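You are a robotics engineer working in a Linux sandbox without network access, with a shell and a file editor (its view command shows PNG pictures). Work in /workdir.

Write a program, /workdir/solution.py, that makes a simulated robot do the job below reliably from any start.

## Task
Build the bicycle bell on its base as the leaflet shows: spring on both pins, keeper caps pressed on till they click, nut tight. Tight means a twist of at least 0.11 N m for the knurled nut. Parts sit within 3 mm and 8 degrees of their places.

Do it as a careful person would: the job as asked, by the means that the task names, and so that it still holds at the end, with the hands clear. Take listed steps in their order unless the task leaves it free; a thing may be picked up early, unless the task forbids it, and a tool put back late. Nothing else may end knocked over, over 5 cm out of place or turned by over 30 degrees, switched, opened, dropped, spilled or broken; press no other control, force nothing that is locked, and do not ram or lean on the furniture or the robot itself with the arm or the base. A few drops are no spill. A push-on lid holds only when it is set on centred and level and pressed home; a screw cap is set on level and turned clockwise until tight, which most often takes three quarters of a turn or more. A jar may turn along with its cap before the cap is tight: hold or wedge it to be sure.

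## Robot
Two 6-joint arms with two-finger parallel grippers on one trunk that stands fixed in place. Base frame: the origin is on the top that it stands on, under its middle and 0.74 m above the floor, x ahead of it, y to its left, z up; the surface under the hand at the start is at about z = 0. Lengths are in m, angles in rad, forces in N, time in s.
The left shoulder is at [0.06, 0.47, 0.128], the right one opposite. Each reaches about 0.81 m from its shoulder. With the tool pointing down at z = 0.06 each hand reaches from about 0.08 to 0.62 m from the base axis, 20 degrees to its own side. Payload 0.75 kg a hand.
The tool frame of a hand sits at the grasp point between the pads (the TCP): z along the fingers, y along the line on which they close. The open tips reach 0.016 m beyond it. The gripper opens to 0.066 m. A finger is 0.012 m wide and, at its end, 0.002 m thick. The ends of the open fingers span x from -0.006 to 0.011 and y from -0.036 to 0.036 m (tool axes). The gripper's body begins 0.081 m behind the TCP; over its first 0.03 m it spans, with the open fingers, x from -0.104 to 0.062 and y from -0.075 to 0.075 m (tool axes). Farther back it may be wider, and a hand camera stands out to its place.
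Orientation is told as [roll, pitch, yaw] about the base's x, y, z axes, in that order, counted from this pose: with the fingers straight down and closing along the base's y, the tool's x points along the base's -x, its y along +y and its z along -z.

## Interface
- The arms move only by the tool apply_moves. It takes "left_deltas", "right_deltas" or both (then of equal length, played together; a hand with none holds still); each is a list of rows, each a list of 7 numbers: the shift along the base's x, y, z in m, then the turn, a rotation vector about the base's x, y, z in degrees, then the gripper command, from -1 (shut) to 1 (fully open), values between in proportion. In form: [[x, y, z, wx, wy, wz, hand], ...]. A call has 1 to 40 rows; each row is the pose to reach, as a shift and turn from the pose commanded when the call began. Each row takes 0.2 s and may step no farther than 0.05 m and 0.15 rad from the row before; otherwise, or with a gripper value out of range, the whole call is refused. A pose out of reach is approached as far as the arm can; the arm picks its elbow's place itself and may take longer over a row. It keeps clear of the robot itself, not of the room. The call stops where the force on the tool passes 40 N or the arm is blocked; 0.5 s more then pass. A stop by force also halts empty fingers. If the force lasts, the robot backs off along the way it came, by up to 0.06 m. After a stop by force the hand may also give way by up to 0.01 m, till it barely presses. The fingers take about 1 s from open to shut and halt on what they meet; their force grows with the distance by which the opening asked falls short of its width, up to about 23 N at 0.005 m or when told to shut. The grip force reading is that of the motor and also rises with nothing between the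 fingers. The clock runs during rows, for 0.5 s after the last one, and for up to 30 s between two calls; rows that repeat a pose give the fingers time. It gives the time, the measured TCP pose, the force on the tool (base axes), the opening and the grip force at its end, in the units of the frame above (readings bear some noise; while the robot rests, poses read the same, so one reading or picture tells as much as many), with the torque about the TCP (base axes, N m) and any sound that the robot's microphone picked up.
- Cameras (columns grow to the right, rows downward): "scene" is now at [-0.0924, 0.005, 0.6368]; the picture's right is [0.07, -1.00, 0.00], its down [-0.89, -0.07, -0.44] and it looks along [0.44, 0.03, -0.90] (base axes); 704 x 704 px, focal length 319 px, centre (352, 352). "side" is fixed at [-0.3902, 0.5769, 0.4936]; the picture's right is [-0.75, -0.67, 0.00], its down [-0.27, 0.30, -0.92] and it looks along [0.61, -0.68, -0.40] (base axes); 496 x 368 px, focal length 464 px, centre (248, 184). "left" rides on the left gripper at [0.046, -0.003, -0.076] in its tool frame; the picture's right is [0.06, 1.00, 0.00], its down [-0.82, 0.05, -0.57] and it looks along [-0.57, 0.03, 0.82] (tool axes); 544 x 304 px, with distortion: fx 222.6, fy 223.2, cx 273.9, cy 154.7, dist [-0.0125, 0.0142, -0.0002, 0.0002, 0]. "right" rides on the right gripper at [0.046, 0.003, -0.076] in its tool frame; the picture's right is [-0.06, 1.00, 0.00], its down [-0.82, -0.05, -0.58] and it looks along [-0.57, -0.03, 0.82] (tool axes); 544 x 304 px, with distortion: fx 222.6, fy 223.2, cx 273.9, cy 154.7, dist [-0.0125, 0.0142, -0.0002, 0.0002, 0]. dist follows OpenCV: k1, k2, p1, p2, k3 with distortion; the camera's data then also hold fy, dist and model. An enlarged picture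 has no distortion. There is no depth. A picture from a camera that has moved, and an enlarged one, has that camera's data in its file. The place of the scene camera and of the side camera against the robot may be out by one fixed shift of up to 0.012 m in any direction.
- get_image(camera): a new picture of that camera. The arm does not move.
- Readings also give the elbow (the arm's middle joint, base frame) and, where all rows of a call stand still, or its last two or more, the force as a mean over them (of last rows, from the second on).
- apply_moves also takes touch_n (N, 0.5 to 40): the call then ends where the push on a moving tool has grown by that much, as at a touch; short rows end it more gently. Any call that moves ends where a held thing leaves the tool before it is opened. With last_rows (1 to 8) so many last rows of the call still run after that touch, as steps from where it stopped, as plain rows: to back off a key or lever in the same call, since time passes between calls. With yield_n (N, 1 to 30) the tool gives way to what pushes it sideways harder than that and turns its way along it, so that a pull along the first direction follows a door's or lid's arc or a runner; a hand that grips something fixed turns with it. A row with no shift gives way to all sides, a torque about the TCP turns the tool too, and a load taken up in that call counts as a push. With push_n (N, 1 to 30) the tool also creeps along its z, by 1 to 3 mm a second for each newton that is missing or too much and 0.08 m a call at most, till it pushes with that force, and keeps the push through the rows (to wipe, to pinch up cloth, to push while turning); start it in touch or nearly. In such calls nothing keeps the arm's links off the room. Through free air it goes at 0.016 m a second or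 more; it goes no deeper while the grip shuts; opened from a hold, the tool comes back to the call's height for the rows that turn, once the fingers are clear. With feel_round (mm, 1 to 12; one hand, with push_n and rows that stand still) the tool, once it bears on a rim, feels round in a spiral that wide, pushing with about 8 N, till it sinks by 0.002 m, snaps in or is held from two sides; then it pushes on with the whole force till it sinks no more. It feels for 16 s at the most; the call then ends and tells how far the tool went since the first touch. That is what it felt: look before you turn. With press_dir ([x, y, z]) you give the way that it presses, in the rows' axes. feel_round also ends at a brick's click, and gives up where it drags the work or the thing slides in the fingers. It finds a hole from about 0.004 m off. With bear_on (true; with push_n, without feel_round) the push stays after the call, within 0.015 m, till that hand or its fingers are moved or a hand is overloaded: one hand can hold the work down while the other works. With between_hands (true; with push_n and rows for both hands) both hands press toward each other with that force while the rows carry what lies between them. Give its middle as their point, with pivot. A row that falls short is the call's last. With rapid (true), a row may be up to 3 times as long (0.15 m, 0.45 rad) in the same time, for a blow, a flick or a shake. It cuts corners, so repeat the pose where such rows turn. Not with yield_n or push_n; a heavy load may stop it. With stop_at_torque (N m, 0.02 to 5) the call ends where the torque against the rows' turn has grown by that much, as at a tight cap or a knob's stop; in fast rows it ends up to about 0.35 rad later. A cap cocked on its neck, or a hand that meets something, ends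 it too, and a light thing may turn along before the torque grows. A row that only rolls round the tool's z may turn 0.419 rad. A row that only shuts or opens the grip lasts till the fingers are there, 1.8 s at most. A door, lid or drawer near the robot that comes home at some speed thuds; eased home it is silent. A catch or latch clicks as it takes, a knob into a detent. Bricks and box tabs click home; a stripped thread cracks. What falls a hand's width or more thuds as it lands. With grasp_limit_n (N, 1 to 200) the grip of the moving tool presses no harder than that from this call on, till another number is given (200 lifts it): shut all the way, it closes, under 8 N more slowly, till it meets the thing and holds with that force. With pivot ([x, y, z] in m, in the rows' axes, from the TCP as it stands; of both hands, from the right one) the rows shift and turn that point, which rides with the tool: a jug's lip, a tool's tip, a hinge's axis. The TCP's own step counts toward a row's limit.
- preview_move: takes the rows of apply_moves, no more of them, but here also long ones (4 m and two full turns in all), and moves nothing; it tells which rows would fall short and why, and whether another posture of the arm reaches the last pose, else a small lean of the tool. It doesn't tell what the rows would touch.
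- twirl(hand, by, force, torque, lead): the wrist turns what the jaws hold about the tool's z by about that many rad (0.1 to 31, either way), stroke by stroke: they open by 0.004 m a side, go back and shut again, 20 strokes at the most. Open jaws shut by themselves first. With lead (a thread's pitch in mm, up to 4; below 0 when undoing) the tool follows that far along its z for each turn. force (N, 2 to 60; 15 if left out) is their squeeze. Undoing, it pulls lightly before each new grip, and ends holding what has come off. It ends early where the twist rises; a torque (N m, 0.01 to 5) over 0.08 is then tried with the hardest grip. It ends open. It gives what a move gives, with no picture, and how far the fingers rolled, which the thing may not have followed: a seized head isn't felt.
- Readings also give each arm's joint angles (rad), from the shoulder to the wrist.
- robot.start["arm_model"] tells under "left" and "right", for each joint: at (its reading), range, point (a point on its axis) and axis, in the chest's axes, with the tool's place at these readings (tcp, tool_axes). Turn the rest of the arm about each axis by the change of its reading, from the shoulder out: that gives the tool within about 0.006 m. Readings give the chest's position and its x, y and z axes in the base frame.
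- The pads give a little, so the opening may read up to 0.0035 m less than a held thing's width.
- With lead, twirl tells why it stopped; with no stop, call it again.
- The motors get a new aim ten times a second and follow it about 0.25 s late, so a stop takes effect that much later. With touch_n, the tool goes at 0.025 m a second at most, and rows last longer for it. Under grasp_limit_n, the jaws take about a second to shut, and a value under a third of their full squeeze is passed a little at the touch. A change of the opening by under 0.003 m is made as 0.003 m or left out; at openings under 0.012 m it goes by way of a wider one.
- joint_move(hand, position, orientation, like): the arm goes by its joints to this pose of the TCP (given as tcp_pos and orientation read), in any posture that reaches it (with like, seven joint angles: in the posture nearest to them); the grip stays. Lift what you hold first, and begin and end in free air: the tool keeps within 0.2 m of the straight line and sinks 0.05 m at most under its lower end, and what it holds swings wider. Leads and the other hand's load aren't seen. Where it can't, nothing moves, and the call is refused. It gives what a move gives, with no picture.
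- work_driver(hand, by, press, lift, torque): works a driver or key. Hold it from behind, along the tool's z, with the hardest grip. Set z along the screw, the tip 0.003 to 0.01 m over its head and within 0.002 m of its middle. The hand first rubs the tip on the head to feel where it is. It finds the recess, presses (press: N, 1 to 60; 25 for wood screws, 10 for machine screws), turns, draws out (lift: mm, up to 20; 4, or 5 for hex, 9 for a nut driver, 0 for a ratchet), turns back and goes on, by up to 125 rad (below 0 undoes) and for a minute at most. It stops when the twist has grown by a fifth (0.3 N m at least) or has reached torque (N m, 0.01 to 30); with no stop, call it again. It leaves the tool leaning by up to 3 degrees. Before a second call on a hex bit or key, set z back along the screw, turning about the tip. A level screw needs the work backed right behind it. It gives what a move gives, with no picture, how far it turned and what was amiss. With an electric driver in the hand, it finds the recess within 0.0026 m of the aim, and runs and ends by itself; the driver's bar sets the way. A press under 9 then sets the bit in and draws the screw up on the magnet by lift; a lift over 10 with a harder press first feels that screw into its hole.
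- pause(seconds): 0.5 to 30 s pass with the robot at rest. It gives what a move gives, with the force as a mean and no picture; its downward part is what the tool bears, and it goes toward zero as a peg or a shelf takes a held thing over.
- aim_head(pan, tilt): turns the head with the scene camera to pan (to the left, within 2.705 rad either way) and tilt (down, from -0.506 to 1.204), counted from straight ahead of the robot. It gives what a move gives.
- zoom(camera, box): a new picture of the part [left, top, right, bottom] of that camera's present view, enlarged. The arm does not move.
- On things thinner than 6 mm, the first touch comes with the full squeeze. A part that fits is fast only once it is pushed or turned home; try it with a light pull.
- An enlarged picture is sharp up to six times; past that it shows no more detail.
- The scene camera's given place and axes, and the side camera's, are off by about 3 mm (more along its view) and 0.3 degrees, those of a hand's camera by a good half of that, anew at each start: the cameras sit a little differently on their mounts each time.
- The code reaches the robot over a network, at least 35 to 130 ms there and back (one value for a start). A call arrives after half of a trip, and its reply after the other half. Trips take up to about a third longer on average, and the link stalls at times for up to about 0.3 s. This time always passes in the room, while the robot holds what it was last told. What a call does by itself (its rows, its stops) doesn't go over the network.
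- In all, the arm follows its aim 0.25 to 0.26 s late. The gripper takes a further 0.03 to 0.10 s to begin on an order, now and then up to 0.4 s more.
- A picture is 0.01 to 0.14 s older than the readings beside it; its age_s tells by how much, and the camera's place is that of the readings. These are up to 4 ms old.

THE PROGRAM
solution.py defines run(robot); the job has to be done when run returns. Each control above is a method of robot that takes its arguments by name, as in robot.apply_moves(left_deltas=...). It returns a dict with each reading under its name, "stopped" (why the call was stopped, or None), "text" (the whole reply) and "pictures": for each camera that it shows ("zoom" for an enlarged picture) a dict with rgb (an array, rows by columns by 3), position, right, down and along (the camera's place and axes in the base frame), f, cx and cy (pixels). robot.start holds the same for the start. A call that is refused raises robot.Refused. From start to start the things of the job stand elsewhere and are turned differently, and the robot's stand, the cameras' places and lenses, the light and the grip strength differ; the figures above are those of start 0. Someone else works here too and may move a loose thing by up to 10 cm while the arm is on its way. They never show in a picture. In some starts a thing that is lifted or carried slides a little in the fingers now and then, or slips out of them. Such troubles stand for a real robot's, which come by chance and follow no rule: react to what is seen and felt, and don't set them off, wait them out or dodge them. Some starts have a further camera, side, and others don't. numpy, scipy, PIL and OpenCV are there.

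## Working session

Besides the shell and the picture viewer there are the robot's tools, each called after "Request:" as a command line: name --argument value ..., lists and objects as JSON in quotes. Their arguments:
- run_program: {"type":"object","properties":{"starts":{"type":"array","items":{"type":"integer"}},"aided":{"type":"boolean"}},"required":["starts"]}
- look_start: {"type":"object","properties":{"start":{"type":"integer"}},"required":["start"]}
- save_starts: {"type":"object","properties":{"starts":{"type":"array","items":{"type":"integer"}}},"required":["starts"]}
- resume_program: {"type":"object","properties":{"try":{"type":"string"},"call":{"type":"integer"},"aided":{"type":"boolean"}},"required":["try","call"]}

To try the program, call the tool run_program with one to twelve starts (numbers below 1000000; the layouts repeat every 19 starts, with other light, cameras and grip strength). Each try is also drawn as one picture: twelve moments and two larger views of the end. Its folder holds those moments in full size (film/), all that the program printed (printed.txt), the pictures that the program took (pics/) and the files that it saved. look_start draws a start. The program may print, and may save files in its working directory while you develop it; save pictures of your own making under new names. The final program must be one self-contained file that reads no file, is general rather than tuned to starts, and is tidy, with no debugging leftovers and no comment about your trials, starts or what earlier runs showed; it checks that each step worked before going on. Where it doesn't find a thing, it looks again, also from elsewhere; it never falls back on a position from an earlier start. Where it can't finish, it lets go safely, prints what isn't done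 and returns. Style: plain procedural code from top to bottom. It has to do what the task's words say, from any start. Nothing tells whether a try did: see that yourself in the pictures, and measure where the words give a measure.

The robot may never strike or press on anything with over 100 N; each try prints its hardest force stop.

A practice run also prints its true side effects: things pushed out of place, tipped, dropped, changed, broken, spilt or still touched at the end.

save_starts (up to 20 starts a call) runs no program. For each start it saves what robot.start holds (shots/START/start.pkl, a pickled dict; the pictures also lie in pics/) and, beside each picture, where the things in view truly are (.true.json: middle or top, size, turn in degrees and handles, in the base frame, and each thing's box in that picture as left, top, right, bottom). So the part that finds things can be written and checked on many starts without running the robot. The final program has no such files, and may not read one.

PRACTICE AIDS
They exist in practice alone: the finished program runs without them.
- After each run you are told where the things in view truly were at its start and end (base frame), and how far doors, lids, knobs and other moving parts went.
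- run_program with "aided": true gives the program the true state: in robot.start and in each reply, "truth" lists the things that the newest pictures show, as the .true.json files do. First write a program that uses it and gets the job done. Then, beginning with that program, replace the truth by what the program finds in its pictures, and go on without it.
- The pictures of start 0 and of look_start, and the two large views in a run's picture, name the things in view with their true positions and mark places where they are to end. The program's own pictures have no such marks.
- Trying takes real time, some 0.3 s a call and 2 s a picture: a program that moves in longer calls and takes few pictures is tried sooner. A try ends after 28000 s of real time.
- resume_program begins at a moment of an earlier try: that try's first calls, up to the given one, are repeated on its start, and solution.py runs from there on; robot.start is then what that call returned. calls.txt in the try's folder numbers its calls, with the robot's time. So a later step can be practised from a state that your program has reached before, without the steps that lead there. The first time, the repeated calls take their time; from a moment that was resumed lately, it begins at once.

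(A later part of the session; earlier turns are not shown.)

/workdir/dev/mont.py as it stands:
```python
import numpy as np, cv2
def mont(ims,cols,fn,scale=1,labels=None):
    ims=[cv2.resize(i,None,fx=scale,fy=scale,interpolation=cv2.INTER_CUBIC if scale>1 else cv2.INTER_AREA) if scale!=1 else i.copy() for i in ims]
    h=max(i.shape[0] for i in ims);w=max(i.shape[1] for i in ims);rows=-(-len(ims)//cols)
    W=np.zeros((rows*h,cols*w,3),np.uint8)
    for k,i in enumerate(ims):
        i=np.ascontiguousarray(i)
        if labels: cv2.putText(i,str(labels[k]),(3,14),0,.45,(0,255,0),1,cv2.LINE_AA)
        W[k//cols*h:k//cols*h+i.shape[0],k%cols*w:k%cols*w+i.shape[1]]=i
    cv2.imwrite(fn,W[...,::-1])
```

```bash
cd /workdir; cat src/60_see.py src/70_plan.py
```

```text
# ---------------------------------------------------------------- finding things

WORK_AREA = np.array([[-0.06, -0.52], [0.56, 0.52]])


def lens_of(picture, tool=np.eye(4)):
    """A camera's lens, and its place on the tool or in the room."""
    return dict(mount=inverse(tool) @ prepared(picture)["frame"], f=picture["f"], cx=picture["cx"], cy=picture["cy"],
                size=np.array(picture["rgb"].shape[1::-1]), table=None)


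def zoom_on(world, camera, points=None, spare=0.0):
    """An enlarged picture of the points and so much (m) around them, or the whole picture."""
    lens, hand = world["lenses"][camera], world["hands"].get(camera)
    mend = true_tool(hand) @ inverse(hand["read"]) if hand else pose(world["shift"])
    frame, size = mend @ (hand["read"] if hand else np.eye(4)) @ lens["mount"], lens["size"]
    low, high = np.zeros(2), size
    if points is not None:
        pixels = project(dict(lens, frame=frame), points).reshape(-1, 2)
        extra = spare * lens["f"] / norm(np.reshape(points, (-1, 3)).mean(0) - frame[:3, 3])
        low, high = (pixels.min(0) - extra).clip(0, size), (pixels.max(0) + extra).clip(0, size)
        sides = np.maximum(high - low, size / 6)
        low = ((low + high - sides) / 2).clip(0, size - sides)
        high = low + sides
    view = prepared(world["robot"].zoom(camera=camera, box=np.r_[low, high].round().astype(int).tolist())["pictures"]["zoom"])
    view.update(frame=mend @ view["frame"], camera=camera)
    return view


def ground(view, height=0.0):
    """Where each pixel's line of sight meets a level plane, and whether that is in the work area."""
    pixels = np.stack(np.meshgrid(*map(np.arange, view["rgb"].shape[1::-1])), -1)
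    points = at_height(view, pixels, height)
    inside = ((points[..., :2] > WORK_AREA[0]) & (points[..., :2] < WORK_AREA[1])).all(-1)
    return points, inside & ((points - view["frame"][:3, 3]) @ view["frame"][:3, 2] > 0)


def silhouette(view, placed, grow=0.0):
    """Mask of the pixels that the shapes cover, grown by so much (m)."""
    mask = np.zeros(view["rgb"].shape[:2], np.uint8)
    for shape, frame in placed:
        for solid in shape["solids"]:
            points = carry(frame, solid["skin"] if solid["radius"] > 0.1 else solid["corners"])
            depths = carry(inverse(view["frame"]), points)[:, 2]
            if (depths > 0.02).sum() > 2:
                hull = cv2.convexHull(project(view, points[depths > 0.02]).clip(-9000, 9000).round().astype(np.int32))
                cv2.fillConvexPoly(mask, hull, 1)
                cv2.polylines(mask, [hull], True, 1, int(2 * grow * view["f"] / depths[depths > 0.02].mean()) + 1)
    return mask > 0


def tones(view):
    """Logarithms of red over green, of blue over green, and of the brightness."""
    logs = np.log(view["smooth"] + 4.0)
    return np.dstack([logs[..., 0] - logs[..., 1], logs[..., 2] - logs[..., 1], np.log(view["smooth"].mean(2) + 4.0)])


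def learn_table(world, view):
    """Notes the table's colour in this camera; all other colours are told against it."""
    shades = tones(view)
    bare = ground(view)[1] & ~silhouette(view, standing(world)) & (shades[..., 0] > 0.1) & (shades[..., 2] > 3.8)
    lens = world["lenses"][view["camera"]]
    if bare.mean() > 0.05 or lens["table"] is None:
        lens["table"] = np.median(shades[bare], axis=0) if bare.any() else world["lenses"]["scene"]["table"]


def colour_mask(world, view, colour):
    red, blue, light = np.moveaxis(tones(view) - world["lenses"][view["camera"]]["table"], -1, 0)
    if colour == "red":
        return red > 0.4
    if colour == "blue":
        return (red < -0.45) & (blue > 0.5)
    if colour == "gold":
        return (blue < -0.42) & (red < 0.3)
    grey = (blue - red > 0.24) & (blue - red < 0.95) & (blue > 0.06)
    return grey & (light > -0.1) if colour == "white" else grey


def blobs(mask, smoothing=0):
    """The pixels of each patch of the mask, largest first."""
    mask = mask.astype(np.uint8)
    if smoothing:
        mask = cv2.morphologyEx(mask, cv2.MORPH_OPEN, np.ones((smoothing, smoothing), np.uint8))
    _, labels, stats, _ = cv2.connectedComponentsWithStats(mask)
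    order = [index for index in np.argsort(-stats[:, 4]) if index and stats[index, 4] > 5]
    return [np.argwhere(labels == index)[:, ::-1] for index in order[:30]]


def area_of(view, pixels):
    return len(pixels) * (norm(at_height(view, pixels.mean(0), 0.01) - view["frame"][:3, 3]) / view["f"]) ** 2


def standing(world, but=None):
    """All that is known to stand on the table, as shapes with their frames."""
    held = [hand["held"] for hand in world["hands"].values()] + [but]
    return world["fixed"] + [(part["shape"], part["frame"]) for part in world["parts"]
                             if part["frame"] is not None and not any(part is other for other in held)]


def find_leaflet(world, view):
    points, inside = ground(view)
    for pixels in blobs(colour_mask(world, view, "white") & inside & (points[..., 0] > 0.15), 3)[:3]:
        hull = cv2.convexHull(at_height(view, pixels, 0)[:, :2].astype(np.float32))
        hull = cv2.approxPolyDP(hull, 0.008, True)[:, 0]
        feet = [(a, b) for a, b in zip(hull, np.roll(hull, 1, 0)) if 0.3 < norm(a - b) < 0.5]
        if feet:
            first, second = min(feet, key=lambda ends: norm(ends[0] + ends[1]))
            inward = np.cross(UP, [*(first - second), 0])
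            inward *= np.sign(inward[:2] @ (first + second))
            return pose([*(first + second) / 2, 0], turn(UP * math.atan2(inward[1], inward[0])))
    return None


def find_stand(world, view):
    """The bell's frame, sought around each blue patch that may be the stand's block."""
    shape, best = stand_shape(), (None, 0.0)
    for pixels in blobs(colour_mask(world, view, "blue") & ground(view)[1] & ~silhouette(view, world["fixed"]), 3)[:3]:
        block = at_height(view, pixels.mean(0), 0.055)
        close = zoom_on(world, view["camera"], block, 0.115)
        guesses = [pose([*block[:2], DISH_HEIGHT]) @ spun(z=yaw) @ pose([-0.062, 0, 0]) for yaw in range(0, 360, 6)]
        best = max(best, locate(shape, guesses, [close], spread(20, 8, 0.3, 4), 0.025)[:2], key=lambda item: item[1])
    trace('stand', best[1])
    return best[0] if best[1] > 0.35 else None


def find_board(world, view, shape):
    """A board's frame, sought by the pattern of the things on it and checked by its edges."""
    mask = colour_mask(world, view, "grey") | colour_mask(world, view, "red")
    patches = blobs(mask & ground(view)[1] & ~silhouette(view, world["fixed"], 2 * MM))
    spots = [at_height(view, pixels.mean(0), 0.025)[:2] for pixels in patches if 4e-5 < area_of(view, pixels) < 2e-3]
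    guesses = []
    for first, second in itertools.permutations(spots, 2):
        for a, b in itertools.combinations(shape["marks"], 2):
            if abs(norm(first - second) - norm(a - b)) < 0.01:
                axes = turn(UP * (math.atan2(*(first - second)[::-1]) - math.atan2(*(a - b)[::-1])))
                frame = pose([*(first + second - axes[:2, :2] @ (a + b)) / 2, 0], axes)
                misses = np.linalg.norm((shape["marks"] @ axes[:2, :2].T + frame[:2, 3])[:, None] - spots, axis=2).min(1)
                guesses.append((np.exp(-(misses / 0.012) ** 2).sum(), frame))
    best, tried = (None, 0.0), []
    for score, guess in sorted(guesses, key=lambda item: -item[0]):
        if score > 2.2 and len(tried) < 4 and all(norm(gap(guess, other)[:3]) > 0.02 for other in tried):
            tried.append(guess)
            close = zoom_on(world, view["camera"], guess[:3, 3], 0.15)
            guesses = [guess @ spun(z=yaw) for yaw in (-4, -2, 0, 2, 4)]
            fit = locate(shape, guesses, [close], spread(10, 1, 0.2, 2), 0.015)
            trace('board', score, fit[1])
            best = max(best, (fit[0], fit[1] * score / 4), key=lambda item: item[1])
    return best[0] if best[1] > 0.2 else None


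def support_under(world, view, pixel):
    """The height of the level surface that a line of sight meets first: a board, the stand's plate or the table."""
    blocks = obstacles(world["fixed"])
    for height in (BOARD_TOP, 6 * MM):
        if room_for(blocks, at_height(view, [pixel], height + 6 * MM) - 8 * MM * UP)[0] < 0:
            return height
    return 0.0


def lying_poses(part):
    """The turns in which a part may have come to rest, in one list for each side that it may lie on."""
    if part["kind"] == "dome":
        return [[np.eye(4)] + [spun(z=yaw) @ spun(x=18) for yaw in range(0, 360, 45)]]
    if part["period"] < 90:
        return [[np.eye(4)], [spun(y=180)], [spun(z=yaw) @ spun(y=90) for yaw in range(0, 360, 20)]]
    rolls = (0, 45, -45, 90, -90) if part["kind"] == "rotor" else (0, 180) if part["period"] == 360 else (0, 60, -60)
    return [[spun(z=yaw) @ spun(x=roll) for yaw in range(0, part["period"], 12)] for roll in rolls]


def finger_cover(hand):
    return fingers_shape(hand["opening"]), grip_frame(hand), 1.0 * MM


def covers_for(world, view):
    """What may hide a loose part in this view: the stand, and the fingers before a hand's camera."""
    hand = world["hands"].get(view["camera"])
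    return [(world["stand"], world["bell"], MM)] + ([finger_cover(hand)] if hand else [])


def likeness(world, view, part, fit, covers):
    """How well a fit is borne out: by its edges, by its colour, and by other colours around it."""
    frame, match, _ = fit
    placed = [(part["shape"], frame)]
    seen = ~silhouette(view, [cover[:2] for cover in covers[1:]], MM)
    inside = silhouette(view, placed) & seen
    if inside.sum() < 20 or match == 0:
        return 0.0
    bore = part["shape"].get("bore")
    if bore and len(seen_edges(bore, frame, view, covers)[0]) > 20:
        match *= min(1.2, 0.4 + refine(bore, frame, [view], frame, spread(0.3, 0.3, 0.1, 0.1), covers, (1.5, 1.0))[1])
    colour = colour_mask(world, view, part["colour"])
    around = silhouette(view, placed, 3 * MM) & ~silhouette(view, placed, MM) & seen
    return match * min(1, 0.5 + colour[inside].mean()) * (1 - 0.3 * colour[around].sum() / max(1, around.sum()))


def settled(part, frame):
    """Of the frames in which a part looks the same: right side up and, if it is round, with its y level."""
    if part["kind"] in ("ring", "spring") and frame[2, 2] < 0:
        frame = frame @ pose(2 * part["middle"]) @ spun(x=180)
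    return frame if part["period"] else frame @ spun(z=math.degrees(math.atan2(frame[2, 1], frame[2, 0])))


def identify(world, part, camera, spot, reach):
    """Fits the part, in any way it may lie, to what shows near a spot. Gives its frame and the likeness."""
    view = zoom_on(world, camera, spot, part["radius"] + reach + 8 * MM)
    pixel, covers, fits = project(view, spot), covers_for(world, view), []
    floor, depth = support_under(world, view, pixel), 12 if camera in world["hands"] else 4
    for turns in lying_poses(part):
        rises = [-carry(turned, part["corners"] - part["middle"])[:, 2].min() for turned in turns]
        guesses = [pose(at_height(view, pixel, floor + rise)) @ turned @ pose(-part["middle"]) for turned, rise in zip(turns, rises)]
        fits += fits_near(part["shape"], guesses, [view], spread(15, depth, 10, 12), reach, covers, 2)
    frame, like = max(((fit[0], likeness(world, view, part, fit, covers)) for fit in fits), key=lambda item: item[1])
    trace_view('identify', view, [(part["shape"], frame)], covers)
    trace('  identify', part['name'], camera, carry(frame, part['middle']) * 1e3, lean_of(frame), like)
    # What lies on a surface has its lowest point there, whatever the picture's depth says.
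    ray = unit(carry(frame, part["middle"]) - view["frame"][:3, 3])
    return settled(part, shifted(frame, ray * (floor - carry(frame, part["corners"])[:, 2].min()) / ray[2])), like


def seek_in(world, part, view):
    """The best fit of a part among the patches of its colour that nothing known accounts for."""
    mask = colour_mask(world, view, part["colour"]) & ground(view, 0.01)[1]
    light = tones(view)[..., 2]
    for shape, frame in standing(world, part) + [cover[:2] for cover in covers_for(world, view)[1:]]:
        for solid in shape["solids"]:
            region = silhouette(view, [(dict(solids=[solid]), frame)], (3 if part["colour"] == "grey" else 1) * MM + 0.05 * solid["radius"])
            if not solid.get("flat"):
                mask &= ~region
            elif part["colour"] == "grey" and shape is world["stand"] and region.any():
                mask &= ~region | (light > np.median(light[region]) + 0.35)
    best = None, 0.0
    patches = blobs(cv2.morphologyEx(mask.astype(np.uint8), cv2.MORPH_CLOSE, np.ones((3, 3), np.uint8)), 2)
    spots = [at_height(view, pixels.mean(0), support_under(world, view, pixels.mean(0)) + 0.01)
             for pixels in patches if 0.15 < area_of(view, pixels) / part["radius"] ** 2 < 5]
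    blocks = obstacles(world["fixed"])
    for spot in [spot for spot in spots if room_for(blocks, spot[None])[0] > 3 * MM
                 and all(norm((spot - decoy)[:2]) > 0.015 for decoy in part["decoys"])][:5]:
        fit = identify(world, part, view["camera"], spot, 0.004 + 0.5 * part["radius"])
        best = max(best, fit, key=lambda item: item[1])
    return best


def whole_table(world):
    return zoom_on(world, "scene", [[x, y, 0] for x in WORK_AREA[:, 0] for y in WORK_AREA[:, 1]])


def table_views(world):
    """The work area in three overlapping pictures of the scene camera."""
    return [zoom_on(world, "scene", [[x, y + side, 0] for x in WORK_AREA[:, 0] for side in (-0.19, 0.19)])
            for y in (0, 0.32, -0.32)]

# ---------------------------------------------------------------- choosing hands and grips

HOVER = 0.035
TILTS = (0, 12, -12, 24, -24, 36, -36, 48, -48)


def part_of(world, name):
    return next(part for part in world["parts"] if part["name"] == name)


def seat_of(world, part):
    """The frame in which a part is to end."""
    if part["kind"] == "spring":
        first = carry(part["host"]["frame"], np.array([*PIN_ON_LEVER, 3.1]) * MM)
        second = carry(world["bell"], np.array([*SPRING_PIN, 3.1]) * MM)
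        return pose([*(first + second)[:2] / 2, second[2]], turn(UP * math.atan2(*(second - first)[1::-1])))
    host = part["host"]["frame"] if part["host"] else world["bell"]
    return pose(carry(host, np.array(part["seat"]) * MM), turn(UP * math.radians(yaw_of(host))))


def hover_over(world, part):
    """How far above its seat a part is brought first: well over the post."""
    return max(part["entry"] + 0.025, DISH_HEIGHT + POST_HEIGHT + 0.015 - seat_of(world, part)[2, 3])


def wide_opening(part):
    return part["width"] + 0.010


def release_opening(part):
    return max(part["width"] + 0.005, 0.0125)


def grip_on(part, yaw, tilt, shallow=0.0):
    """A grip frame in the part's frame. A tilted hand holds with the lower corners of its fingertips."""
    sine, cosine = abs(math.sin(math.radians(tilt))), abs(math.cos(math.radians(tilt)))
    aside = 2.5 * MM * np.clip(math.sin(math.radians(2 * tilt)) / 0.75, -1, 1)
    deepest = part["band"] - part["floor"] - shallow
    depth = np.clip((deepest - (4.92 * MM - abs(aside)) * sine) / max(cosine, 0.1), min(deepest, 1.2 * MM), deepest)
    return pose([0, 0, part["band"]]) @ spun(z=yaw) @ spun(y=tilt) @ pose(rotation=DOWN) @ pose([aside, 0, depth])


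def grips_for(part, tilts=TILTS):
    """The ways of holding a part, each with its cost.

    The spring is held by its ends, since it would roll between fingers that close on its coil."""
    yaws = [90] if part["kind"] == "spring" else np.arange(0, max(1, part["period"] - 2), 15)
    depths = (0, 2.2 * MM) if part["kind"] == "ring" else (0,)
    return [((tilt / 35) ** 2 + 300 * shallow, grip_on(part, yaw, tilt, shallow))
            for tilt in tilts for yaw in yaws for shallow in depths]


def alike_turns(part):
    return [spun(z=yaw) for yaw in np.arange(0, 359, part["period"] or 15)]


def reach_cost(hand, frame, rise):
    """The strain of working at a frame that is approached from so far above."""
    top = arm_angles(hand, as_read(hand, shifted(frame, rise * UP)))
    if top[2] < 0.5 or top[4] < 0.3 or not np.allclose(top, within_limits(hand, top)):
        return math.inf
    return strain(hand, arm_angles(hand, as_read(hand, frame)))


def room_cost(blocks, hand, frame, opening, back, distance):
    """The cost of the tightest place on the way to a frame."""
    cost = 0.0
    for step in (3 * MM, 0.4 * distance, distance):
        tips, body = clearance(blocks, shifted(frame, step * back), opening)
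        if tips < 1.6 * MM or body < 4 * MM:
            return math.inf
        cost = max(cost, 400 * max(0, 4 * MM - tips) + 50 * max(0, 0.025 - body))
    return cost if arm_clearance(blocks, hand, arm_angles(hand, as_read(hand, frame))) > 0 else math.inf


def approach(world, blocks, hand, frame, opening, slanted):
    """The cost and the way of coming to a frame on the table: from above, or else along the fingers."""
    if clearance(blocks, frame, opening)[0] > 0.1 * MM:
        ways = [(0.0, UP, HOVER), (0.5, -frame[:3, 2], 2 * HOVER)]
        for extra, back, distance in ways[:2 if slanted else 1]:
            eyes = [carry(shifted(frame, step * back) @ pose(-hand["tips"]), world["lenses"][hand["name"]]["mount"][:3, 3])
                    for step in (0.01, distance)]
            cost = room_cost(blocks, hand, frame, opening, back, distance)
            if cost < math.inf and not any(hidden(world["stand"], world["bell"], eye, frame[None, :3, 3], 4 * MM)[0] for eye in eyes):
                return cost + extra, back, distance
    return math.inf, None, None


def cheapest(options, finish_cost, bound=math.inf):
    """The best of (cost, choice) options once finish_cost(choice) has added the rest of each cost."""
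    best = bound, None
    for cost, choice in sorted(options, key=lambda item: item[0]):
        if cost >= best[0]:
            break
        rest, result = finish_cost(choice)
        if cost + rest < best[0]:
            best = cost + rest, result
    return best if best[1] is not None else (math.inf, None)


def plan_pick(world, blocks, hand, part, grip, bound=math.inf):
    def finish_cost(turned):
        frame = part["frame"] @ turned @ grip
        if clearance(obstacles([(part["shape"], part["frame"])]), frame, part["width"] + 2 * MM)[0] < 0:
            return math.inf, None
        cost, back, distance = approach(world, blocks, hand, frame, wide_opening(part), not part["rest"])
        return cost, dict(hand=hand, grip=turned @ grip, turned=turned, back=back, distance=distance)

    frames = [(turned, part["frame"] @ turned @ grip) for turned in alike_turns(part)]
    return cheapest([(reach_cost(hand, frame, HOVER), turned) for turned, frame in frames if frame[2, 2] < -0.55],
                    finish_cost, bound)


def plan_seat(world, blocks, hand, part, grip, bound=math.inf):
    """The cost of seating a part that is held by this grip, and the turn in which to do it."""
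    seat, rise, options = seat_of(world, part), hover_over(world, part), []
    for turned in alike_turns(part):
        frame = shifted(seat @ turned @ grip, part["entry"] * UP)
        options.append((reach_cost(hand, frame, rise - part["entry"]), turned))
    seat = shifted(seat, (part["drop"] - MM) * UP)
    return cheapest(options, lambda turned: (room_cost(blocks, hand, seat @ turned @ grip, release_opening(part), UP, rise), turned), bound)


def plan_direct(world, part):
    """The best hand and grip for taking a part from where it lies straight to its seat."""
    around, others = obstacles(standing(world)), obstacles(standing(world, part))

    def finish_cost(choice):
        hand, grip = choice
        seat_cost, turned = plan_seat(world, others, hand, part, grip)
        pick_cost, plan = plan_pick(world, around, hand, part, grip) if seat_cost < math.inf else (math.inf, None)
        return seat_cost + pick_cost, plan and dict(plan, seat_turn=turned @ inverse(plan["turned"]))

    grips = grips_for(part, (0,) if part["kind"] == "nut" else TILTS)
    return cheapest([(cost, (hand, grip)) for hand in world["hands"].values() for cost, grip in grips], finish_cost, 9)


def free_spots(world, blocks, part):
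    """Level places with room for a part, those first that both hands reach."""
    grid = np.array([[x, y, z] for x in np.arange(0.08, 0.46, 0.02) for y in np.arange(-0.3, 0.31, 0.02) for z in (0, BOARD_TOP)])
    ring = round_points(0, 0, part["radius"] + 0.012, 0, 12)
    spots = []
    for spot in grid:
        solid_below = spot[2] == 0 or room_for(blocks, spot + ring - 3 * MM * UP).max() < 0
        if solid_below and room_for(blocks, spot + np.r_[ring, 0.5 * ring] + 4 * MM * UP).min() > 2 * MM:
            far = max(norm((spot - hand["shoulder"])[:2]) for hand in world["hands"].values())
            room = room_for(blocks, spot + np.array([[0, 0, 0.07], [0, 0, 0.11]])).min()
            spots.append((20 * max(0, far - 0.53) + 15 * max(0, 0.07 - room) + 5 * max(0, 0.11 - norm((spot - world["bell"][:3, 3])[:2])), spot))
    chosen = []
    for cost, spot in sorted(spots, key=lambda item: item[0]):
        if len(chosen) < 5 and all(norm(spot - other) > 0.05 for _, other in chosen):
            chosen.append((cost, spot))
    return chosen


def plan_place(blocks, spots, hand, part, grip):
    """The cost and the frame of setting down a part held by this grip: upright, or from upside down on its side."""
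    yaw, tilt = math.degrees(math.atan2(-grip[0, 1], grip[1, 1])), math.degrees(math.atan2(grip[2, 0], -grip[2, 2]))
    options = []
    for (spot_cost, spot), heading, rest in itertools.product(spots, range(0, 360, 20), (0, 10, 20, 30)):
        ending = -math.copysign(rest + (90 if abs(tilt) > 110 else 0), tilt)
        turned = spun(z=heading) @ spun(y=ending) @ spun(z=-yaw)
        corners = carry(turned, part["corners"] - part["middle"])
        place = pose(spot - corners[:, 2].min() * UP) @ turned @ pose(-part["middle"])
        options.append((spot_cost + (rest / 12) ** 2 + reach_cost(hand, place @ grip, HOVER), place))
    return cheapest(options, lambda place: (room_cost(blocks, hand, place @ grip, wide_opening(part), UP, HOVER), place))


def plan_relay(world, part):
    """The best way of taking a part to set it down where it can be taken better."""
    around, others = obstacles(standing(world)), obstacles(standing(world, part))
    spots = free_spots(world, others, part)
    tilts = (116, -116, 128, -128, 140, -140) if lean_of(part["frame"]) > 135 else TILTS + (60, -60, 72, -72)

    def finish_cost(choice):
        hand, grip = choice
        pick_cost, plan = plan_pick(world, around, hand, part, grip)
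        return pick_cost + (plan_place(others, spots, hand, part, grip)[0] if plan else 0), plan

    return cheapest([(0.3 * cost, (hand, grip)) for hand in world["hands"].values() for cost, grip in grips_for(part, tilts)], finish_cost)


def plan_lookout(world, hands, point, distance, side=None):
    """A hand and a grip frame from which its camera sees a point, if possible from a given side."""
    placed = standing(world)
    blocks, options = obstacles(placed), []
    for hand, yaw, tilt in itertools.product(hands, range(0, 360, 20), (0, 15, -15, 30, -30, 45, -45)):
        frame = pose(point) @ spun(z=yaw) @ spun(y=tilt) @ pose(rotation=DOWN) @ pose([0, 0, -distance])
        eye = carry(frame @ pose(-hand["tips"]), world["lenses"][hand["name"]]["mount"][:3, 3])
        slant = 0 if side is None else 3 * norm(unit(eye - point)[:2] - 0.45 * side[:2])
        options.append((reach_cost(hand, frame, 0.01) + (tilt / 35) ** 2 + slant + 0.3 * hand["parked"], (hand, frame, eye)))

    def finish_cost(choice):
        hand, frame, eye = choice
        room = travel_room(blocks, hand, arm_angles(hand, as_read(hand, frame)))
        blind = any(hidden(shape, place, eye, np.array([point + 0.06 * UP * (point[2] > 0.05)]), 4 * MM)[0] for shape, place in world["fixed"])
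        return math.inf if room < 0.015 else 3 * blind + 60 * max(0, 0.035 - room), (hand, frame)

    return cheapest(options, finish_cost)[1]
```

```bash
cd /workdir; cat src/80_act.py
```

```text
# ---------------------------------------------------------------- looking with the hands

GOOD_MATCH = 0.28


def spread_in(frame, origin, sigmas):
    """Covariance of a pose at origin, from spreads in mm and degrees along and about the axes of a frame."""
    axes = frame[:3, :3]
    mix = np.block([[axes, np.cross(axes.T, origin - frame[:3, 3]).T], [np.zeros((3, 3)), axes]])
    return mix @ np.diag(np.r_[np.array(sigmas[:3]) * MM, np.radians(sigmas[3:])] ** 2) @ mix.T


def hand_covers(world, hand, but=None):
    """What may hide something at the bell from a hand's camera, apart from the base itself."""
    covers = [finger_cover(hand)] + [(part["shape"], part["frame"], 0.4 * MM) for part in world["parts"]
                                     if part["built"] and part is not but]
    if hand["held"] and hand["held"] is not but:
        covers.append((hand["held"]["shape"], grip_frame(hand) @ hand["hold"], MM))
    return covers


def sight_fingers(world, hand):
    """Finds where the fingertips lie before the hand's camera."""
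    frame, shape = grip_frame(hand), fingers_shape(hand["opening"])
    view = zoom_on(world, hand["name"], carry(frame, shape["points"]), 8 * MM)
    seen, match, _ = locate(shape, [frame], [view], spread(3, 3, 0.2, 0.2), 6 * MM)
    trace_view('fingers', view, [(shape, seen)])
    trace('fingers', match, carry(inverse(true_tool(hand)), seen[:3, 3]) * 1e3)
    if match > GOOD_MATCH:
        hand["tips"] = carry(inverse(true_tool(hand)), seen[:3, 3])
    return match > GOOD_MATCH


def sight_fixed(world, hand, shape, frame, covariance, reach, but=None):
    """Fits something whose frame is known in a hand's camera, and mends the hand's pose by it."""
    view, covers = zoom_on(world, hand["name"], carry(frame, shape["points"]), reach), hand_covers(world, hand, but)
    guesses = [shifted(frame, up * reach * UP) for up in ((0, 0.3, -0.3) if reach > 0.01 else (0,))]
    seen, match, _ = locate(shape, guesses, [view], covariance, reach, covers)
    trace_view('fixed', view, [(shape, seen)], covers)
    trace('  fixed', match, gap(frame, seen) * DEG, hand['offset'] * 1e3, np.degrees(turn_of(hand['lean'])))
    if match > 0.22:
        correct(hand, seen, frame)
        hand["at_bell"] = hand["offset"]
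    return match > 0.22


def sight_bell(world, hand, rough):
    """Mends a hand's pose by the bell's base or, once that is covered, by the dome."""
    dome = part_of(world, "dome")
    if dome["built"]:
        seat = seat_of(world, dome)
        require(sight_fixed(world, hand, dome["shape"], seat, spread(8, 5, 0.05, 0.05), 0.015 if rough else 4 * MM, dome), "the dome was not seen")
        sight_fixed(world, hand, world["crown"], seat, spread(0.7, 0.2, 0.05, 0.05), 1.5 * MM, dome)
        return
    if rough:
        require(sight_fixed(world, hand, world["stand"], world["bell"], spread(12, 9, 3, 3), 0.03), "the stand was not seen")
    require(sight_fixed(world, hand, world["dish"], world["bell"], spread(2, 2, 1, 1), 3 * MM), "the base was not seen")


def sight_part(world, hand, part, covariance, reach, covers, turns=(np.eye(4),)):
    """Fits a part near its known frame in a hand's camera. Gives the frame and the match."""
    view = zoom_on(world, hand["name"], carry(part["frame"], part["corners"]), reach + 3 * MM)
    about = pose(part["middle"])
    guesses = [part["frame"] @ about @ turned @ inverse(about) for turned in turns]
    seen, match, _ = locate(part["shape"], guesses, [view], covariance, reach, covers)
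    trace_view(part['kind'], view, [(part["shape"], seen)], covers)
    trace('  part', part['name'], match, gap(part['frame'], seen) * DEG)
    return seen, match


def grips(hand, part):
    return part["width"] - 4.5 * MM < hand["opening"] < part["width"] + 1.5 * MM


def sight_held(world, hand):
    """Measures how the part lies between the fingers; it may have slid there."""
    part, frame = hand["held"], grip_frame(hand)
    part["frame"] = frame @ hand["hold"]
    require(grips(hand, part), "it has left the fingers")
    covers = [finger_cover(hand), (world["post"], world["bell"], 0.5 * MM)]
    covariance = spread_in(frame, part["frame"][:3, 3], (1.5, 0.6, 1.0, 1.5, 2.5, 4))
    seen, match = sight_part(world, hand, part, covariance, 3 * MM, covers)
    if match < max(GOOD_MATCH, 0.7 * hand["match"]):
        axis = part["frame"][:3, :3].T @ frame[:3, 1]
        turns = [spun(*angle * axis) for angle in range(-40, 41, 10)]
        wider = sight_part(world, hand, part, 9 * covariance, 8 * MM, covers, turns)
        seen, match = wider if wider[1] > 1.15 * match else (seen, match)
    require(match > GOOD_MATCH, "it was not seen in the fingers")
    part["frame"], hand["hold"], hand["match"] = seen, inverse(frame) @ seen, match


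def sight_built(world, hand, part, loosely):
    """Measures a part that sits on the bell."""
    covers = hand_covers(world, hand, part) + [(world["post"], world["bell"], 0)]
    covariance, reach = (spread(2, 1.5, 1.2, 6), 4 * MM) if loosely else (spread(0.7, 0.5, 0.5, 2), 1.5 * MM)
    turns = [spun(z=yaw) for yaw in ((0, -7, 7, -14, 14) if loosely and part["period"] > 90 else (0,))]
    seen, match = sight_part(world, hand, part, covariance, reach, covers, turns)
    if match > GOOD_MATCH:
        part["frame"] = seen
    return match > GOOD_MATCH


def follow_part(world, hand, part, reach):
    """Fits a loose part in a hand's camera. What it seems shifted by is put down to the hand."""
    covers = hand_covers(world, hand, part) + [(world["post" if part["frame"][2, 3] > 0.07 else "stand"], world["bell"], MM)]
    turns = [spun(z=yaw) for yaw in ((0, -6, 6) if part["period"] and reach > 5 * MM else (0,))]
    seen, match = sight_part(world, hand, part, spread(reach / MM, min(reach / MM, 6), 1, 3), reach, covers, turns)
    if match > GOOD_MATCH:
        shift = carry(part["frame"], part["middle"]) - carry(seen, part["middle"])
        hand["offset"], part["frame"] = hand["offset"] + shift, shifted(seen, shift)
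    return match > GOOD_MATCH


# ---------------------------------------------------------------- taking and placing

def bring(world, hand, frame):
    """Parks the other hand, and takes this one to a frame in free air."""
    for other in world["hands"].values():
        if other is not hand:
            park(obstacles(standing(world)), other)
    travel(obstacles(standing(world)), hand, frame)


def take_hold(world, part, plan):
    """Closes the fingers on a part. One that is not where it was thought to be loses its frame."""
    hand, grip, back = plan["hand"], plan["grip"], plan["back"]
    set_opening(hand, wide_opening(part))
    bring(world, hand, shifted(part["frame"] @ grip, (plan["distance"] + 0.02) * back))
    for reach, height, last in ((0.015, plan["distance"] - 0.01, 5 * MM), (4 * MM, 0.012, 3 * MM), (2 * MM, 0.0, 2 * MM)):
        if not follow_part(world, hand, part, reach):
            part["frame"] = None
            raise Mishap("it was not at its place")
        short = sink(hand, shifted(part["frame"] @ grip, height * back), back=back, last=last)
        require(short < 4 * MM, "the fingers did not get down to it")
    set_opening(hand, 0.0, grasp_limit_n=part["squeeze"])
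    trace('  shut', hand['opening'] * 1e3)
    hand["held"], hand["hold"], hand["match"] = part, inverse(grip_frame(hand)) @ part["frame"], 0.0
    part["rest"] = None
    sight_held(world, hand)


def pick(world, part, plan):
    take_hold(world, part, plan)
    rise(plan["hand"], plan["distance"], plan["back"])
    sight_held(world, plan["hand"])


def let_go(world, hand, distance, share=1.0):
    """Opens as wide as there is room for, and draws back."""
    part, frame = hand["held"], grip_frame(hand)
    part["frame"] = frame @ hand["hold"]
    blocks = obstacles(standing(world))
    roomy = clearance(blocks, shifted(frame, 3 * MM * UP), wide_opening(part))[0] > 2.5 * MM
    hand["held"] = None
    set_opening(hand, wide_opening(part) if roomy else release_opening(part), grasp_limit_n=200)
    trace('  open', roomy, gap(frame, grip_frame(hand))[:3] * 1e3)
    rise(hand, distance, share=share)


def put_down(world, hand):
    """Sets the held part down at a free place."""
    part, blocks = hand["held"], obstacles(standing(world))
    place = plan_place(blocks, free_spots(world, blocks, part), hand, part, inverse(hand["hold"]))[1]
    require(place is not None, "there is no place to put it down")
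    frame = place @ inverse(hand["hold"])
    trace('  put down', place[:3, 3] * 1e3, lean_of(place))
    bring(world, hand, shifted(frame, HOVER * UP))
    sink(hand, shifted(frame, 0.011 * UP), last=4 * MM)
    short = sink(hand, shifted(frame, -0.012 * UP), guided=True)
    trace('  short', short * 1e3)
    hand["offset"] = hand["offset"] + (0.012 - short) * UP
    let_go(world, hand, HOVER, 0.5)
    part["sure"] = False


def aim(world, hand, height):
    """The grip frame at which the held part is so far above its seat."""
    return shifted(seat_of(world, hand["held"]) @ hand["turn"] @ inverse(hand["hold"]), height * UP)


def lower(world, hand, height, last=2 * MM, guided=False):
    return sink(hand, aim(world, hand, height), hand["hold"][:3, 3], last=last, guided=guided)


def rehearse(world, part, plan):
    """Looks at the bell from where the hand will hold the dome, which then hides it."""
    hand, frame = plan["hand"], seat_of(world, part) @ plan["seat_turn"] @ plan["grip"]
    hand["offset"] = hand["at_bell"]
    set_opening(hand, FULL_OPENING)
    bring(world, hand, shifted(frame, hover_over(world, part) * UP))
    sight_bell(world, hand, True)
    sink(hand, shifted(frame, (part["entry"] + 3 * MM) * UP), last=5 * MM)
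    sight_bell(world, hand, False)


def line_up(world, hand):
    """Lowers the held part in stages till its bore meets the pin. Before each, it is measured against its seat."""
    part = hand["held"]
    entry = SHOULDER_HEIGHT if part["kind"] == "rotor" else part["entry"]
    stages = (part["entry"] + 0.02, 5 * MM), (entry + 7 * MM, 3 * MM), (entry - MM, 2 * MM)
    for index, (height, last) in enumerate(stages):
        sight_held(world, hand)
        if part["kind"] != "dome":
            sight_bell(world, hand, index == 0)
        if part["host"] and part["kind"] != "nut":
            sight_built(world, hand, part["host"], index == 0)
        trace('  at', gap(aim(world, hand, 0), grip_frame(hand)) * DEG)
        lower(world, hand, height, last)


def press_home(hand):
    """Presses down ever harder till there is a click."""
    for force in (14, 22, 30):
        if not hand["clicked"]:
            press(hand, force)
    return hand["clicked"]


def screw_on(world, hand):
    press(hand, 3)
    trace('  at', gap(aim(world, hand, 0), grip_frame(hand)) * DEG)
    trace_checkpoint(world, 'twirl')
    for _ in range(5):
        take_readings(hand, world["robot"].twirl(hand=hand["name"], by=31, force=15, torque=0.15, lead=0.8))
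        trace_view('twirl', zoom_on(world, hand['name'], world['bell'][:3, 3] + 0.04 * UP, 0.03), [])
        trace('twirl', hand['reply']['stopped'], gap(aim(world, hand, 0), grip_frame(hand)) * DEG)
        if hand["reply"]["stopped"]:
            break
    rebase(hand)
    return True


def send_home(world, hand):
    """Takes the part from the top of its pin down to its seat. Tells whether it got there."""
    part = hand["held"]
    if part["kind"] == "nut":
        return screw_on(world, hand)
    hand["clicked"] = False
    short = lower(world, hand, part["drop"], 2.5 * MM, guided=True)
    trace('  short', short * 1e3)
    if part["kind"] == "dome" and short > 0.01:
        press(hand, 8, feel_round=4)
        trace('  at', gap(aim(world, hand, 0), grip_frame(hand)) * DEG)
        short = lower(world, hand, part["drop"], 2.5 * MM, guided=True)
    if part["kind"] == "cap" and short < 4 * MM:
        press_home(hand)
        return True
    return short < 2.5 * MM


def askew(world, part):
    """By how many degrees a part is turned from its seat."""
    return wrapped(yaw_of(part["frame"]) - yaw_of(seat_of(world, part)), part["period"]) if part["period"] > 90 else 0


def sits(world, part):
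    """Whether a part, as last measured, is on its pin or pins and down on its seat."""
    ends = np.array([[-16.6, 0, 0], [16.6, 0, 0]] if part["kind"] == "spring" else [[0, 0, 0]]) * MM
    miss = np.array([min(carry(part["frame"], ends) - end, key=norm) for end in carry(seat_of(world, part), ends)])
    trace('  sits', part['name'], miss.ravel() * 1e3, askew(world, part), lean_of(part['frame']))
    return np.linalg.norm(miss[:, :2], axis=1).max() < 2 * MM and np.abs(miss[:, 2]).max() < 2.5 * MM


def check_seated(world, hand, part):
    """Looks whether a part that was just let go sits at its place."""
    if part["kind"] != "dome":
        sight_bell(world, hand, True)
    if part["host"] and part["kind"] != "nut":
        sight_built(world, hand, part["host"], True)
    if not sight_built(world, hand, part, True):
        part["frame"] = None
    trace_truth(world, part)
    require(part["frame"] is not None and sits(world, part), "it does not sit at its place")


def seat(world, hand):
    """Puts the held part on its seat, lets go of it and checks it."""
    part, hand["offset"] = hand["held"], hand["at_bell"]
    bring(world, hand, aim(world, hand, hover_over(world, part) + 5 * MM))
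    for tries_left in (3, 2, 1, 0):
        line_up(world, hand)
        home = send_home(world, hand)
        trace('  seated', home, gap(aim(world, hand, 0), grip_frame(hand)) * DEG)
        if home:
            break
        require(tries_left, "it does not go onto its pin")
        rise(hand, 0.03, share=0.5)
    let_go(world, hand, hover_over(world, part), 0.5 if part["kind"] in ("cap", "nut") else 1.0)
    part["built"] = True
    try:
        check_seated(world, hand, part)
    except Mishap:
        part["built"] = False
        raise
    if part["kind"] == "cap" and not hand["clicked"]:
        press_from_above(world, hand, part)


def press_from_above(world, hand, part):
    """Presses a cap with the shut fingertips, which cannot slide along it."""
    frame = pose(carry(part["frame"], [0, 0, part["corners"][:, 2].max()]), grip_frame(hand)[:3, :3])
    corner = np.array([-4.0 * MM * np.clip(frame[2, 0] / 0.1, -1, 1), 0, 0])
    frame = frame @ pose(-corner)
    set_opening(hand, 0.0)
    sink(hand, shifted(frame, 0.015 * UP), corner, last=5 * MM)
    sight_bell(world, hand, False)
    sink(hand, frame, corner)
    press_home(hand)
    rise(hand, hover_over(world, part), share=0.5)
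    set_opening(hand, wide_opening(part))
    check_seated(world, hand, part)
    part["built"] = hand["clicked"]
    require(hand["clicked"], "it did not click")


def turn_straight(world, part):
    """Turns a seated part about its pin till it points as the leaflet shows."""
    riders = [other for other in world["parts"] if other["host"] is part and other["built"]]
    for _ in range(3):
        trace('  askew', askew(world, part))
        plan = plan_direct(world, part)[1] if abs(askew(world, part)) > 3.5 else None
        if plan is None:
            return
        hand, before = plan["hand"], part["frame"]
        take_hold(world, part, plan)
        about = pose(part["frame"][:3, 3])
        step = gap(grip_frame(hand), about @ spun(z=-askew(world, part)) @ inverse(about) @ grip_frame(hand))
        send(hand, [nudged(hand["command"], step * np.array([0, 0, 0, 1, 1, 1]))] * 2)
        let_go(world, hand, HOVER + 0.02)
        check_seated(world, hand, part)
        for rider in riders:
            rider["frame"] = seat_of(world, rider)
```

```bash
cd /workdir; cat src/90_run.py dev/base.py; cat solution.py; cat dev/lg.sh
```

```text
# ---------------------------------------------------------------- keeping track of the things

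def new_world(robot):
    hands = {name: new_hand(robot, name) for name in ("left", "right")}
    lenses = {name: lens_of(robot.start["pictures"][name], hand["read"]) for name, hand in hands.items()}
    return dict(robot=robot, hands=hands, lenses=lenses, shift=np.zeros(3), parts=parts_in_order(), bell=None,
                fixed=[(robot_shape(hands.values()), np.eye(4))], boards=[gear_board_shape(), dome_board_shape()],
                leaflet=leaflet_shape(), stand=stand_shape(), dish=dish_shape(), post=post_shape(), crown=crown_shape())


def park_both(world):
    for hand in world["hands"].values():
        park(obstacles(standing(world)), hand)


def aim_head(world, pan, tilt):
    world["robot"].aim_head(pan=pan, tilt=tilt)
    world["lenses"]["scene"] = lens_of(world["robot"].get_image(camera="scene")["pictures"]["scene"])
    view = whole_table(world)
    learn_table(world, view)
    return view


def survey(world):
    """Finds the leaflet, the stand and the boards with the scene camera, from several places if need be."""
    park_both(world)
    for pan, tilt in ((0, 1.15), (0.5, 0.9), (-0.5, 0.9)):
        view = aim_head(world, pan, tilt)
        del world["fixed"][1:]
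        leaflet = find_leaflet(world, view)
        if leaflet is not None:
            world["fixed"].append((world["leaflet"], leaflet))
        if world["bell"] is None:
            world["bell"] = find_stand(world, view)
            if world["bell"] is None:
                continue
            world["shift"][2], world["bell"][2, 3] = DISH_HEIGHT - world["bell"][2, 3], DISH_HEIGHT
            view = whole_table(world)
        world["fixed"].append((world["stand"], world["bell"]))
        boards = [None, None]
        for index, shape in enumerate(world["boards"]):
            boards[index] = find_board(world, view, shape)
            if boards[index] is not None:
                world["fixed"].append((shape, boards[index]))
        if all(board is not None for board in boards):
            break
    require(world["bell"] is not None, "the stand was not found")
    return boards


def place_on_boards(world, boards):
    for part in world["parts"]:
        if part["rest"] and boards[part["rest"][0]] is not None:
            part["frame"], part["sure"] = boards[part["rest"][0]] @ pose(np.array(part["rest"][1:]) * MM), True


def look_from(world, hands, point, distance, side=None):
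    """Brings one of the hands to where it sees a point. Gives that hand and its whole picture, or None."""
    lookout = plan_lookout(world, hands, point, distance, side)
    if lookout is None:
        return None
    hand, frame = lookout
    set_opening(hand, FULL_OPENING)
    bring(world, hand, frame)
    view = zoom_on(world, hand["name"])
    learn_table(world, view)
    trace_view('lookout', view, standing(world))
    return hand, view


def meet_bell(world, hand):
    """Takes a hand's first look at the bell, which tells how that hand truly leans."""
    for distance in (0.085, 0.11, 0.14):
        try:
            if look_from(world, [hand], world["bell"][:3, 3], distance):
                return sight_bell(world, hand, True)
        except Mishap as mishap:
            print("Looking at the bell again:", mishap)


def search(world, part):
    """Seeks a part with the scene camera, and then with the hands' cameras."""
    park_both(world)
    frame, like = max((seek_in(world, part, view) for view in table_views(world)), key=lambda item: item[1])
    ways = [world["bell"][:3, :3] @ spun(z=yaw)[:3, 0] for yaw in (90, 270, 180, 0)]
    middle = carry(world["bell"], [0.03, 0, 0.01 - DISH_HEIGHT])
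    places = [(middle + 0.05 * way, way) for way in sorted(ways, key=lambda way: -way[0])]
    places += [(np.array([x, y, 0.01]), None) for y in (0.12, -0.12, 0.33, -0.33) for x in (0.12, 0.33)]
    for point, side in places:
        if like > 0.3:
            break
        sighting = look_from(world, world["hands"].values(), point, 0.13, side)
        if sighting:
            frame, like = seek_in(world, part, sighting[1])
    require(like > 0.3, "it was not found")
    part["frame"], part["sure"] = frame, False


def inspect(world, part):
    """Makes sure, from close by, that a thing is the part and how it lies."""
    middle = carry(part["frame"], part["middle"])
    sighting = look_from(world, world["hands"].values(), middle, 0.07)
    require(sighting, "it is out of reach")
    hand = sighting[0]
    frame, like = identify(world, part, hand["name"], middle, 0.016)
    if like < 0.33:
        part["decoys"].append(middle)
        part["frame"] = None
        raise Mishap("what was taken for it is something else")
    shift = (middle - carry(frame, part["middle"])) * [1, 1, 0]
    if norm(shift) < 0.012:
        hand["offset"], frame = hand["offset"] + shift, shifted(frame, shift)
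    part["frame"], part["sure"], part["decoys"] = frame, True, []


def find_again(world, part):
    """Finds a part that is not where it was. Its board may have been moved, or else the part alone."""
    before = {id(shape): frame for shape, frame in world["fixed"]}
    boards = survey(world)
    if part["rest"]:
        old, new = before.get(id(world["boards"][part["rest"][0]])), boards[part["rest"][0]]
        if old is None or new is None or np.abs(carry(new, [[0.1, 0, 0], [-0.1, 0, 0]]) - carry(old, [[0.1, 0, 0], [-0.1, 0, 0]])).max() < 5 * MM:
            part["rest"] = None
    place_on_boards(world, boards)
    if part["frame"] is None:
        search(world, part)


# ---------------------------------------------------------------- the job

def recover(world):
    """After a mishap, frees the hands: a part that is still held is put down."""
    for hand in world["hands"].values():
        part = hand["held"]
        if hand["parked"]:
            continue
        if part:
            send(hand, [hand["command"]] * 3)
        if part and not grips(hand, part):
            part["frame"], hand["held"] = None, None
        if not hand["held"] and hand["opening"] < 0.0125:
            set_opening(hand, 0.0125, grasp_limit_n=200)
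        rise(hand, HOVER)
        if hand["held"]:
            put_down(world, hand)


def attempt(world, part):
    """One try at bringing a part to its seat, or at least to where it can be taken there."""
    if part["frame"] is None:
        find_again(world, part)
    if not part["sure"]:
        inspect(world, part)
    cost, plan = plan_direct(world, part)
    if plan is None:
        cost, plan = plan_relay(world, part)
        require(plan, "no hand can take it")
        trace('== relay', part['name'], cost, plan['hand']['name'], np.degrees(math.atan2(plan['grip'][2, 0], -plan['grip'][2, 2])))
        pick(world, part, plan)
        put_down(world, plan["hand"])
        return
    trace('== plan', part['name'], cost, plan['hand']['name'], np.degrees(math.atan2(plan['grip'][2, 0], -plan['grip'][2, 2])))
    if part["kind"] == "dome":
        rehearse(world, part, plan)
    pick(world, part, plan)
    plan["hand"]["turn"] = plan["seat_turn"]
    seat(world, plan["hand"])


def build(world, part):
    for _ in range(8):
        trace_checkpoint(world, part['name'])
        try:
            if not part["built"]:
                attempt(world, part)
            if part["built"]:
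                if part["kind"] == "lever":
                    turn_straight(world, part)
                if part["name"] == "second cap":
                    turn_straight(world, part["host"])
                return
        except Mishap as mishap:
            print("Trouble with the %s: %s" % (part["name"], mishap))
            trace('MISHAP', part['name'], mishap)
            recover(world)
    raise Mishap("the %s could not be fitted" % part["name"])


def prepare(world):
    place_on_boards(world, survey(world))
    for hand in world["hands"].values():
        sight_fingers(world, hand)
    views = table_views(world)
    for part in world["parts"]:
        if part["frame"] is None:
            frame, like = max((seek_in(world, part, view) for view in views), key=lambda item: item[1])
            part["frame"] = frame if like > 0.3 else None
    for hand in world["hands"].values():
        meet_bell(world, hand)
    for part in world["parts"]:
        if part["frame"] is None:
            search(world, part)


def run(robot):
    world = new_world(robot)
    try:
        prepare(world)
        for part in world["parts"]:
            build(world, part)
        print("The bell is built.")
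    except (Mishap, robot.Refused) as trouble:
        print("Stopped:", trouble)
        print("Not fitted:", ", ".join(part["name"] for part in world["parts"] if not part["built"]))
    park_both(world)
import sys,glob,pickle,json,time
sys.path.insert(0,'/workdir/dev')
from mont import mont
for _f in sorted(glob.glob('/workdir/src/*.py')): exec(compile(open(_f).read(),_f,'exec'))
np.set_printoptions(precision=3,suppress=True,linewidth=170)
def overlay(view,items,covers=(),k=2,crop=None):
    im=cv2.resize(view['rgb'],None,fx=k,fy=k,interpolation=cv2.INTER_CUBIC)
    for j,(shape,frame) in enumerate(items):
        _,_,px,_=seen_edges(shape,frame,view,covers)
        for u,v in px: cv2.circle(im,(int(((u+.5)*k-.5)*16),int(((v+.5)*k-.5)*16)),12,[(0,255,0),(255,0,255),(0,255,255),(255,255,0)][j%4],-1,cv2.LINE_AA,4)
    return im
def loadpic(f):
    c=json.load(open(f.replace('.png','.json'))); c={k:(np.array(v) if isinstance(v,list) else v) for k,v in c.items()}
    c['rgb']=cv2.imread(f)[...,::-1].copy(); return prepared(c)
DEBUG=None
def trace(*a):
    if DEBUG: print(*[np.round(x,2) if isinstance(x,(np.ndarray,float)) else x for x in a],file=DEBUG,flush=True)
VIEWS=[0]
def trace_view(name,view,items,covers=()):
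    if DEBUG:
        import os; os.makedirs('v',exist_ok=True); VIEWS[0]+=1; trace('  [v%d %s]'%(VIEWS[0],name))
        cv2.imwrite('v/%03d_%s.jpg'%(VIEWS[0],name),overlay(view,items,covers,k=2 if view['rgb'].shape[1]<600 else 1)[...,::-1],[1,88])
        pickle.dump(dict(view={k:view[k] for k in('f','cx','cy','frame','camera')},rgb=cv2.imencode('.png',view['rgb'])[1],frames=[f for _,f in items],covers=[(len(c[0]['points']),c[1],c[2]) for c in covers]),open('v/%03d.pkl'%VIEWS[0],'wb'))
def trace_reply(reply):
    if DEBUG:
        L=[l for l in reply.get('text','').split('\n') if not l.startswith(('left_','right_','clock','chest','head pan','left joints allow','right joints allow')) and l.strip()]
        if L or reply.get('stopped'): trace('  REPLY',reply.get('stopped'),' | '.join(L)[:600])
class Count:
    def __init__(s,r,n=0): s.r=r; s.start=r.start; s.Refused=r.Refused; s.n=n
    def __getattr__(s,n):
        def f(**k):
            s.n+=1; return getattr(s.r,n)(**k)
        return f
def checkpoint(w,label,extra=None):
    r=w['robot']; w['robot']=None
    for h in w['hands'].values(): h['robot']=None; h['reply']={k:v for k,v in h['reply'].items() if k!='pictures'}
    pickle.dump((w,extra),open('ck_%d.pkl'%r.n,'wb')); w['robot']=r
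    for h in w['hands'].values(): h['robot']=r
    trace('#### checkpoint',r.n,label,'t=%.0f'%(time.time()-T0))
def restore(robot,run,n):
    w,extra=pickle.load(open(glob.glob('/workdir/runs/%s_*/ck_%d.pkl'%(run,n))[0],'rb')); w['robot']=Count(robot,n)
    for h in w['hands'].values(): h['robot']=w['robot']
    return w
T0=time.time()
DEG=np.array([1e3,1e3,1e3,57.3,57.3,57.3])
def trace_truth(w,part):
    if DEBUG and 'truth' in w['robot'].start:
        T=w['robot'].get_image(camera='scene').get('truth') or []; T+=w['robot'].get_image(camera=[h for h in w['hands'].values() if not h['parked']][0]['name']).get('truth') or []
        T={(t['name'],tuple(t['centre'])):t for t in T if np.hypot(*(np.array(t['centre'][:2])-w['bell'][:2,3]))<.06}
        trace('  TRUTH bell yaw %.1f'%yaw_of(w['bell']),'; '.join('%s %s z%s y%.0f t%.0f'%(t['name'].split()[-1],t['centre'][:2],t['foot_top_z'],t['yaw'],t['tilt']) for t in T.values()))
def trace_checkpoint(w,label):
    if DEBUG: checkpoint(w,label)
_run=run
def dev_run(robot,resume=None,first=None):
    global DEBUG,new_world,prepare
    DEBUG=open('dbg.txt','w')
    if resume:
        w=restore(robot,*resume); new_world=lambda r:w; prepare=first or (lambda w:None); _run(w['robot'])
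    else: _run(Count(robot))
    print('time %.0f'%(time.time()-T0))
exec(open('/workdir/dev/base.py').read())
def run(robot): dev_run(robot)
#!/bin/bash
# lg.sh RUN FROMPATTERN [TOPATTERN] : compact log
awk -v a="$2" -v b="${3:-ZZZZ}" '$0~a{f=1} f&&$0~b&&!($0~a){exit} f' /workdir/runs/$1/dbg.txt | grep -v "${4:-   sink\|   rise}" | tr -s ' ' | sed 's/\[ /[/g; s/ \]/]/g' | paste -sd' ' | sed 's/####/\n####/g; s/ part / /g; s/  */ /g; s/\[v\([0-9]*\) [a-z]*\]/v\1/g'
```

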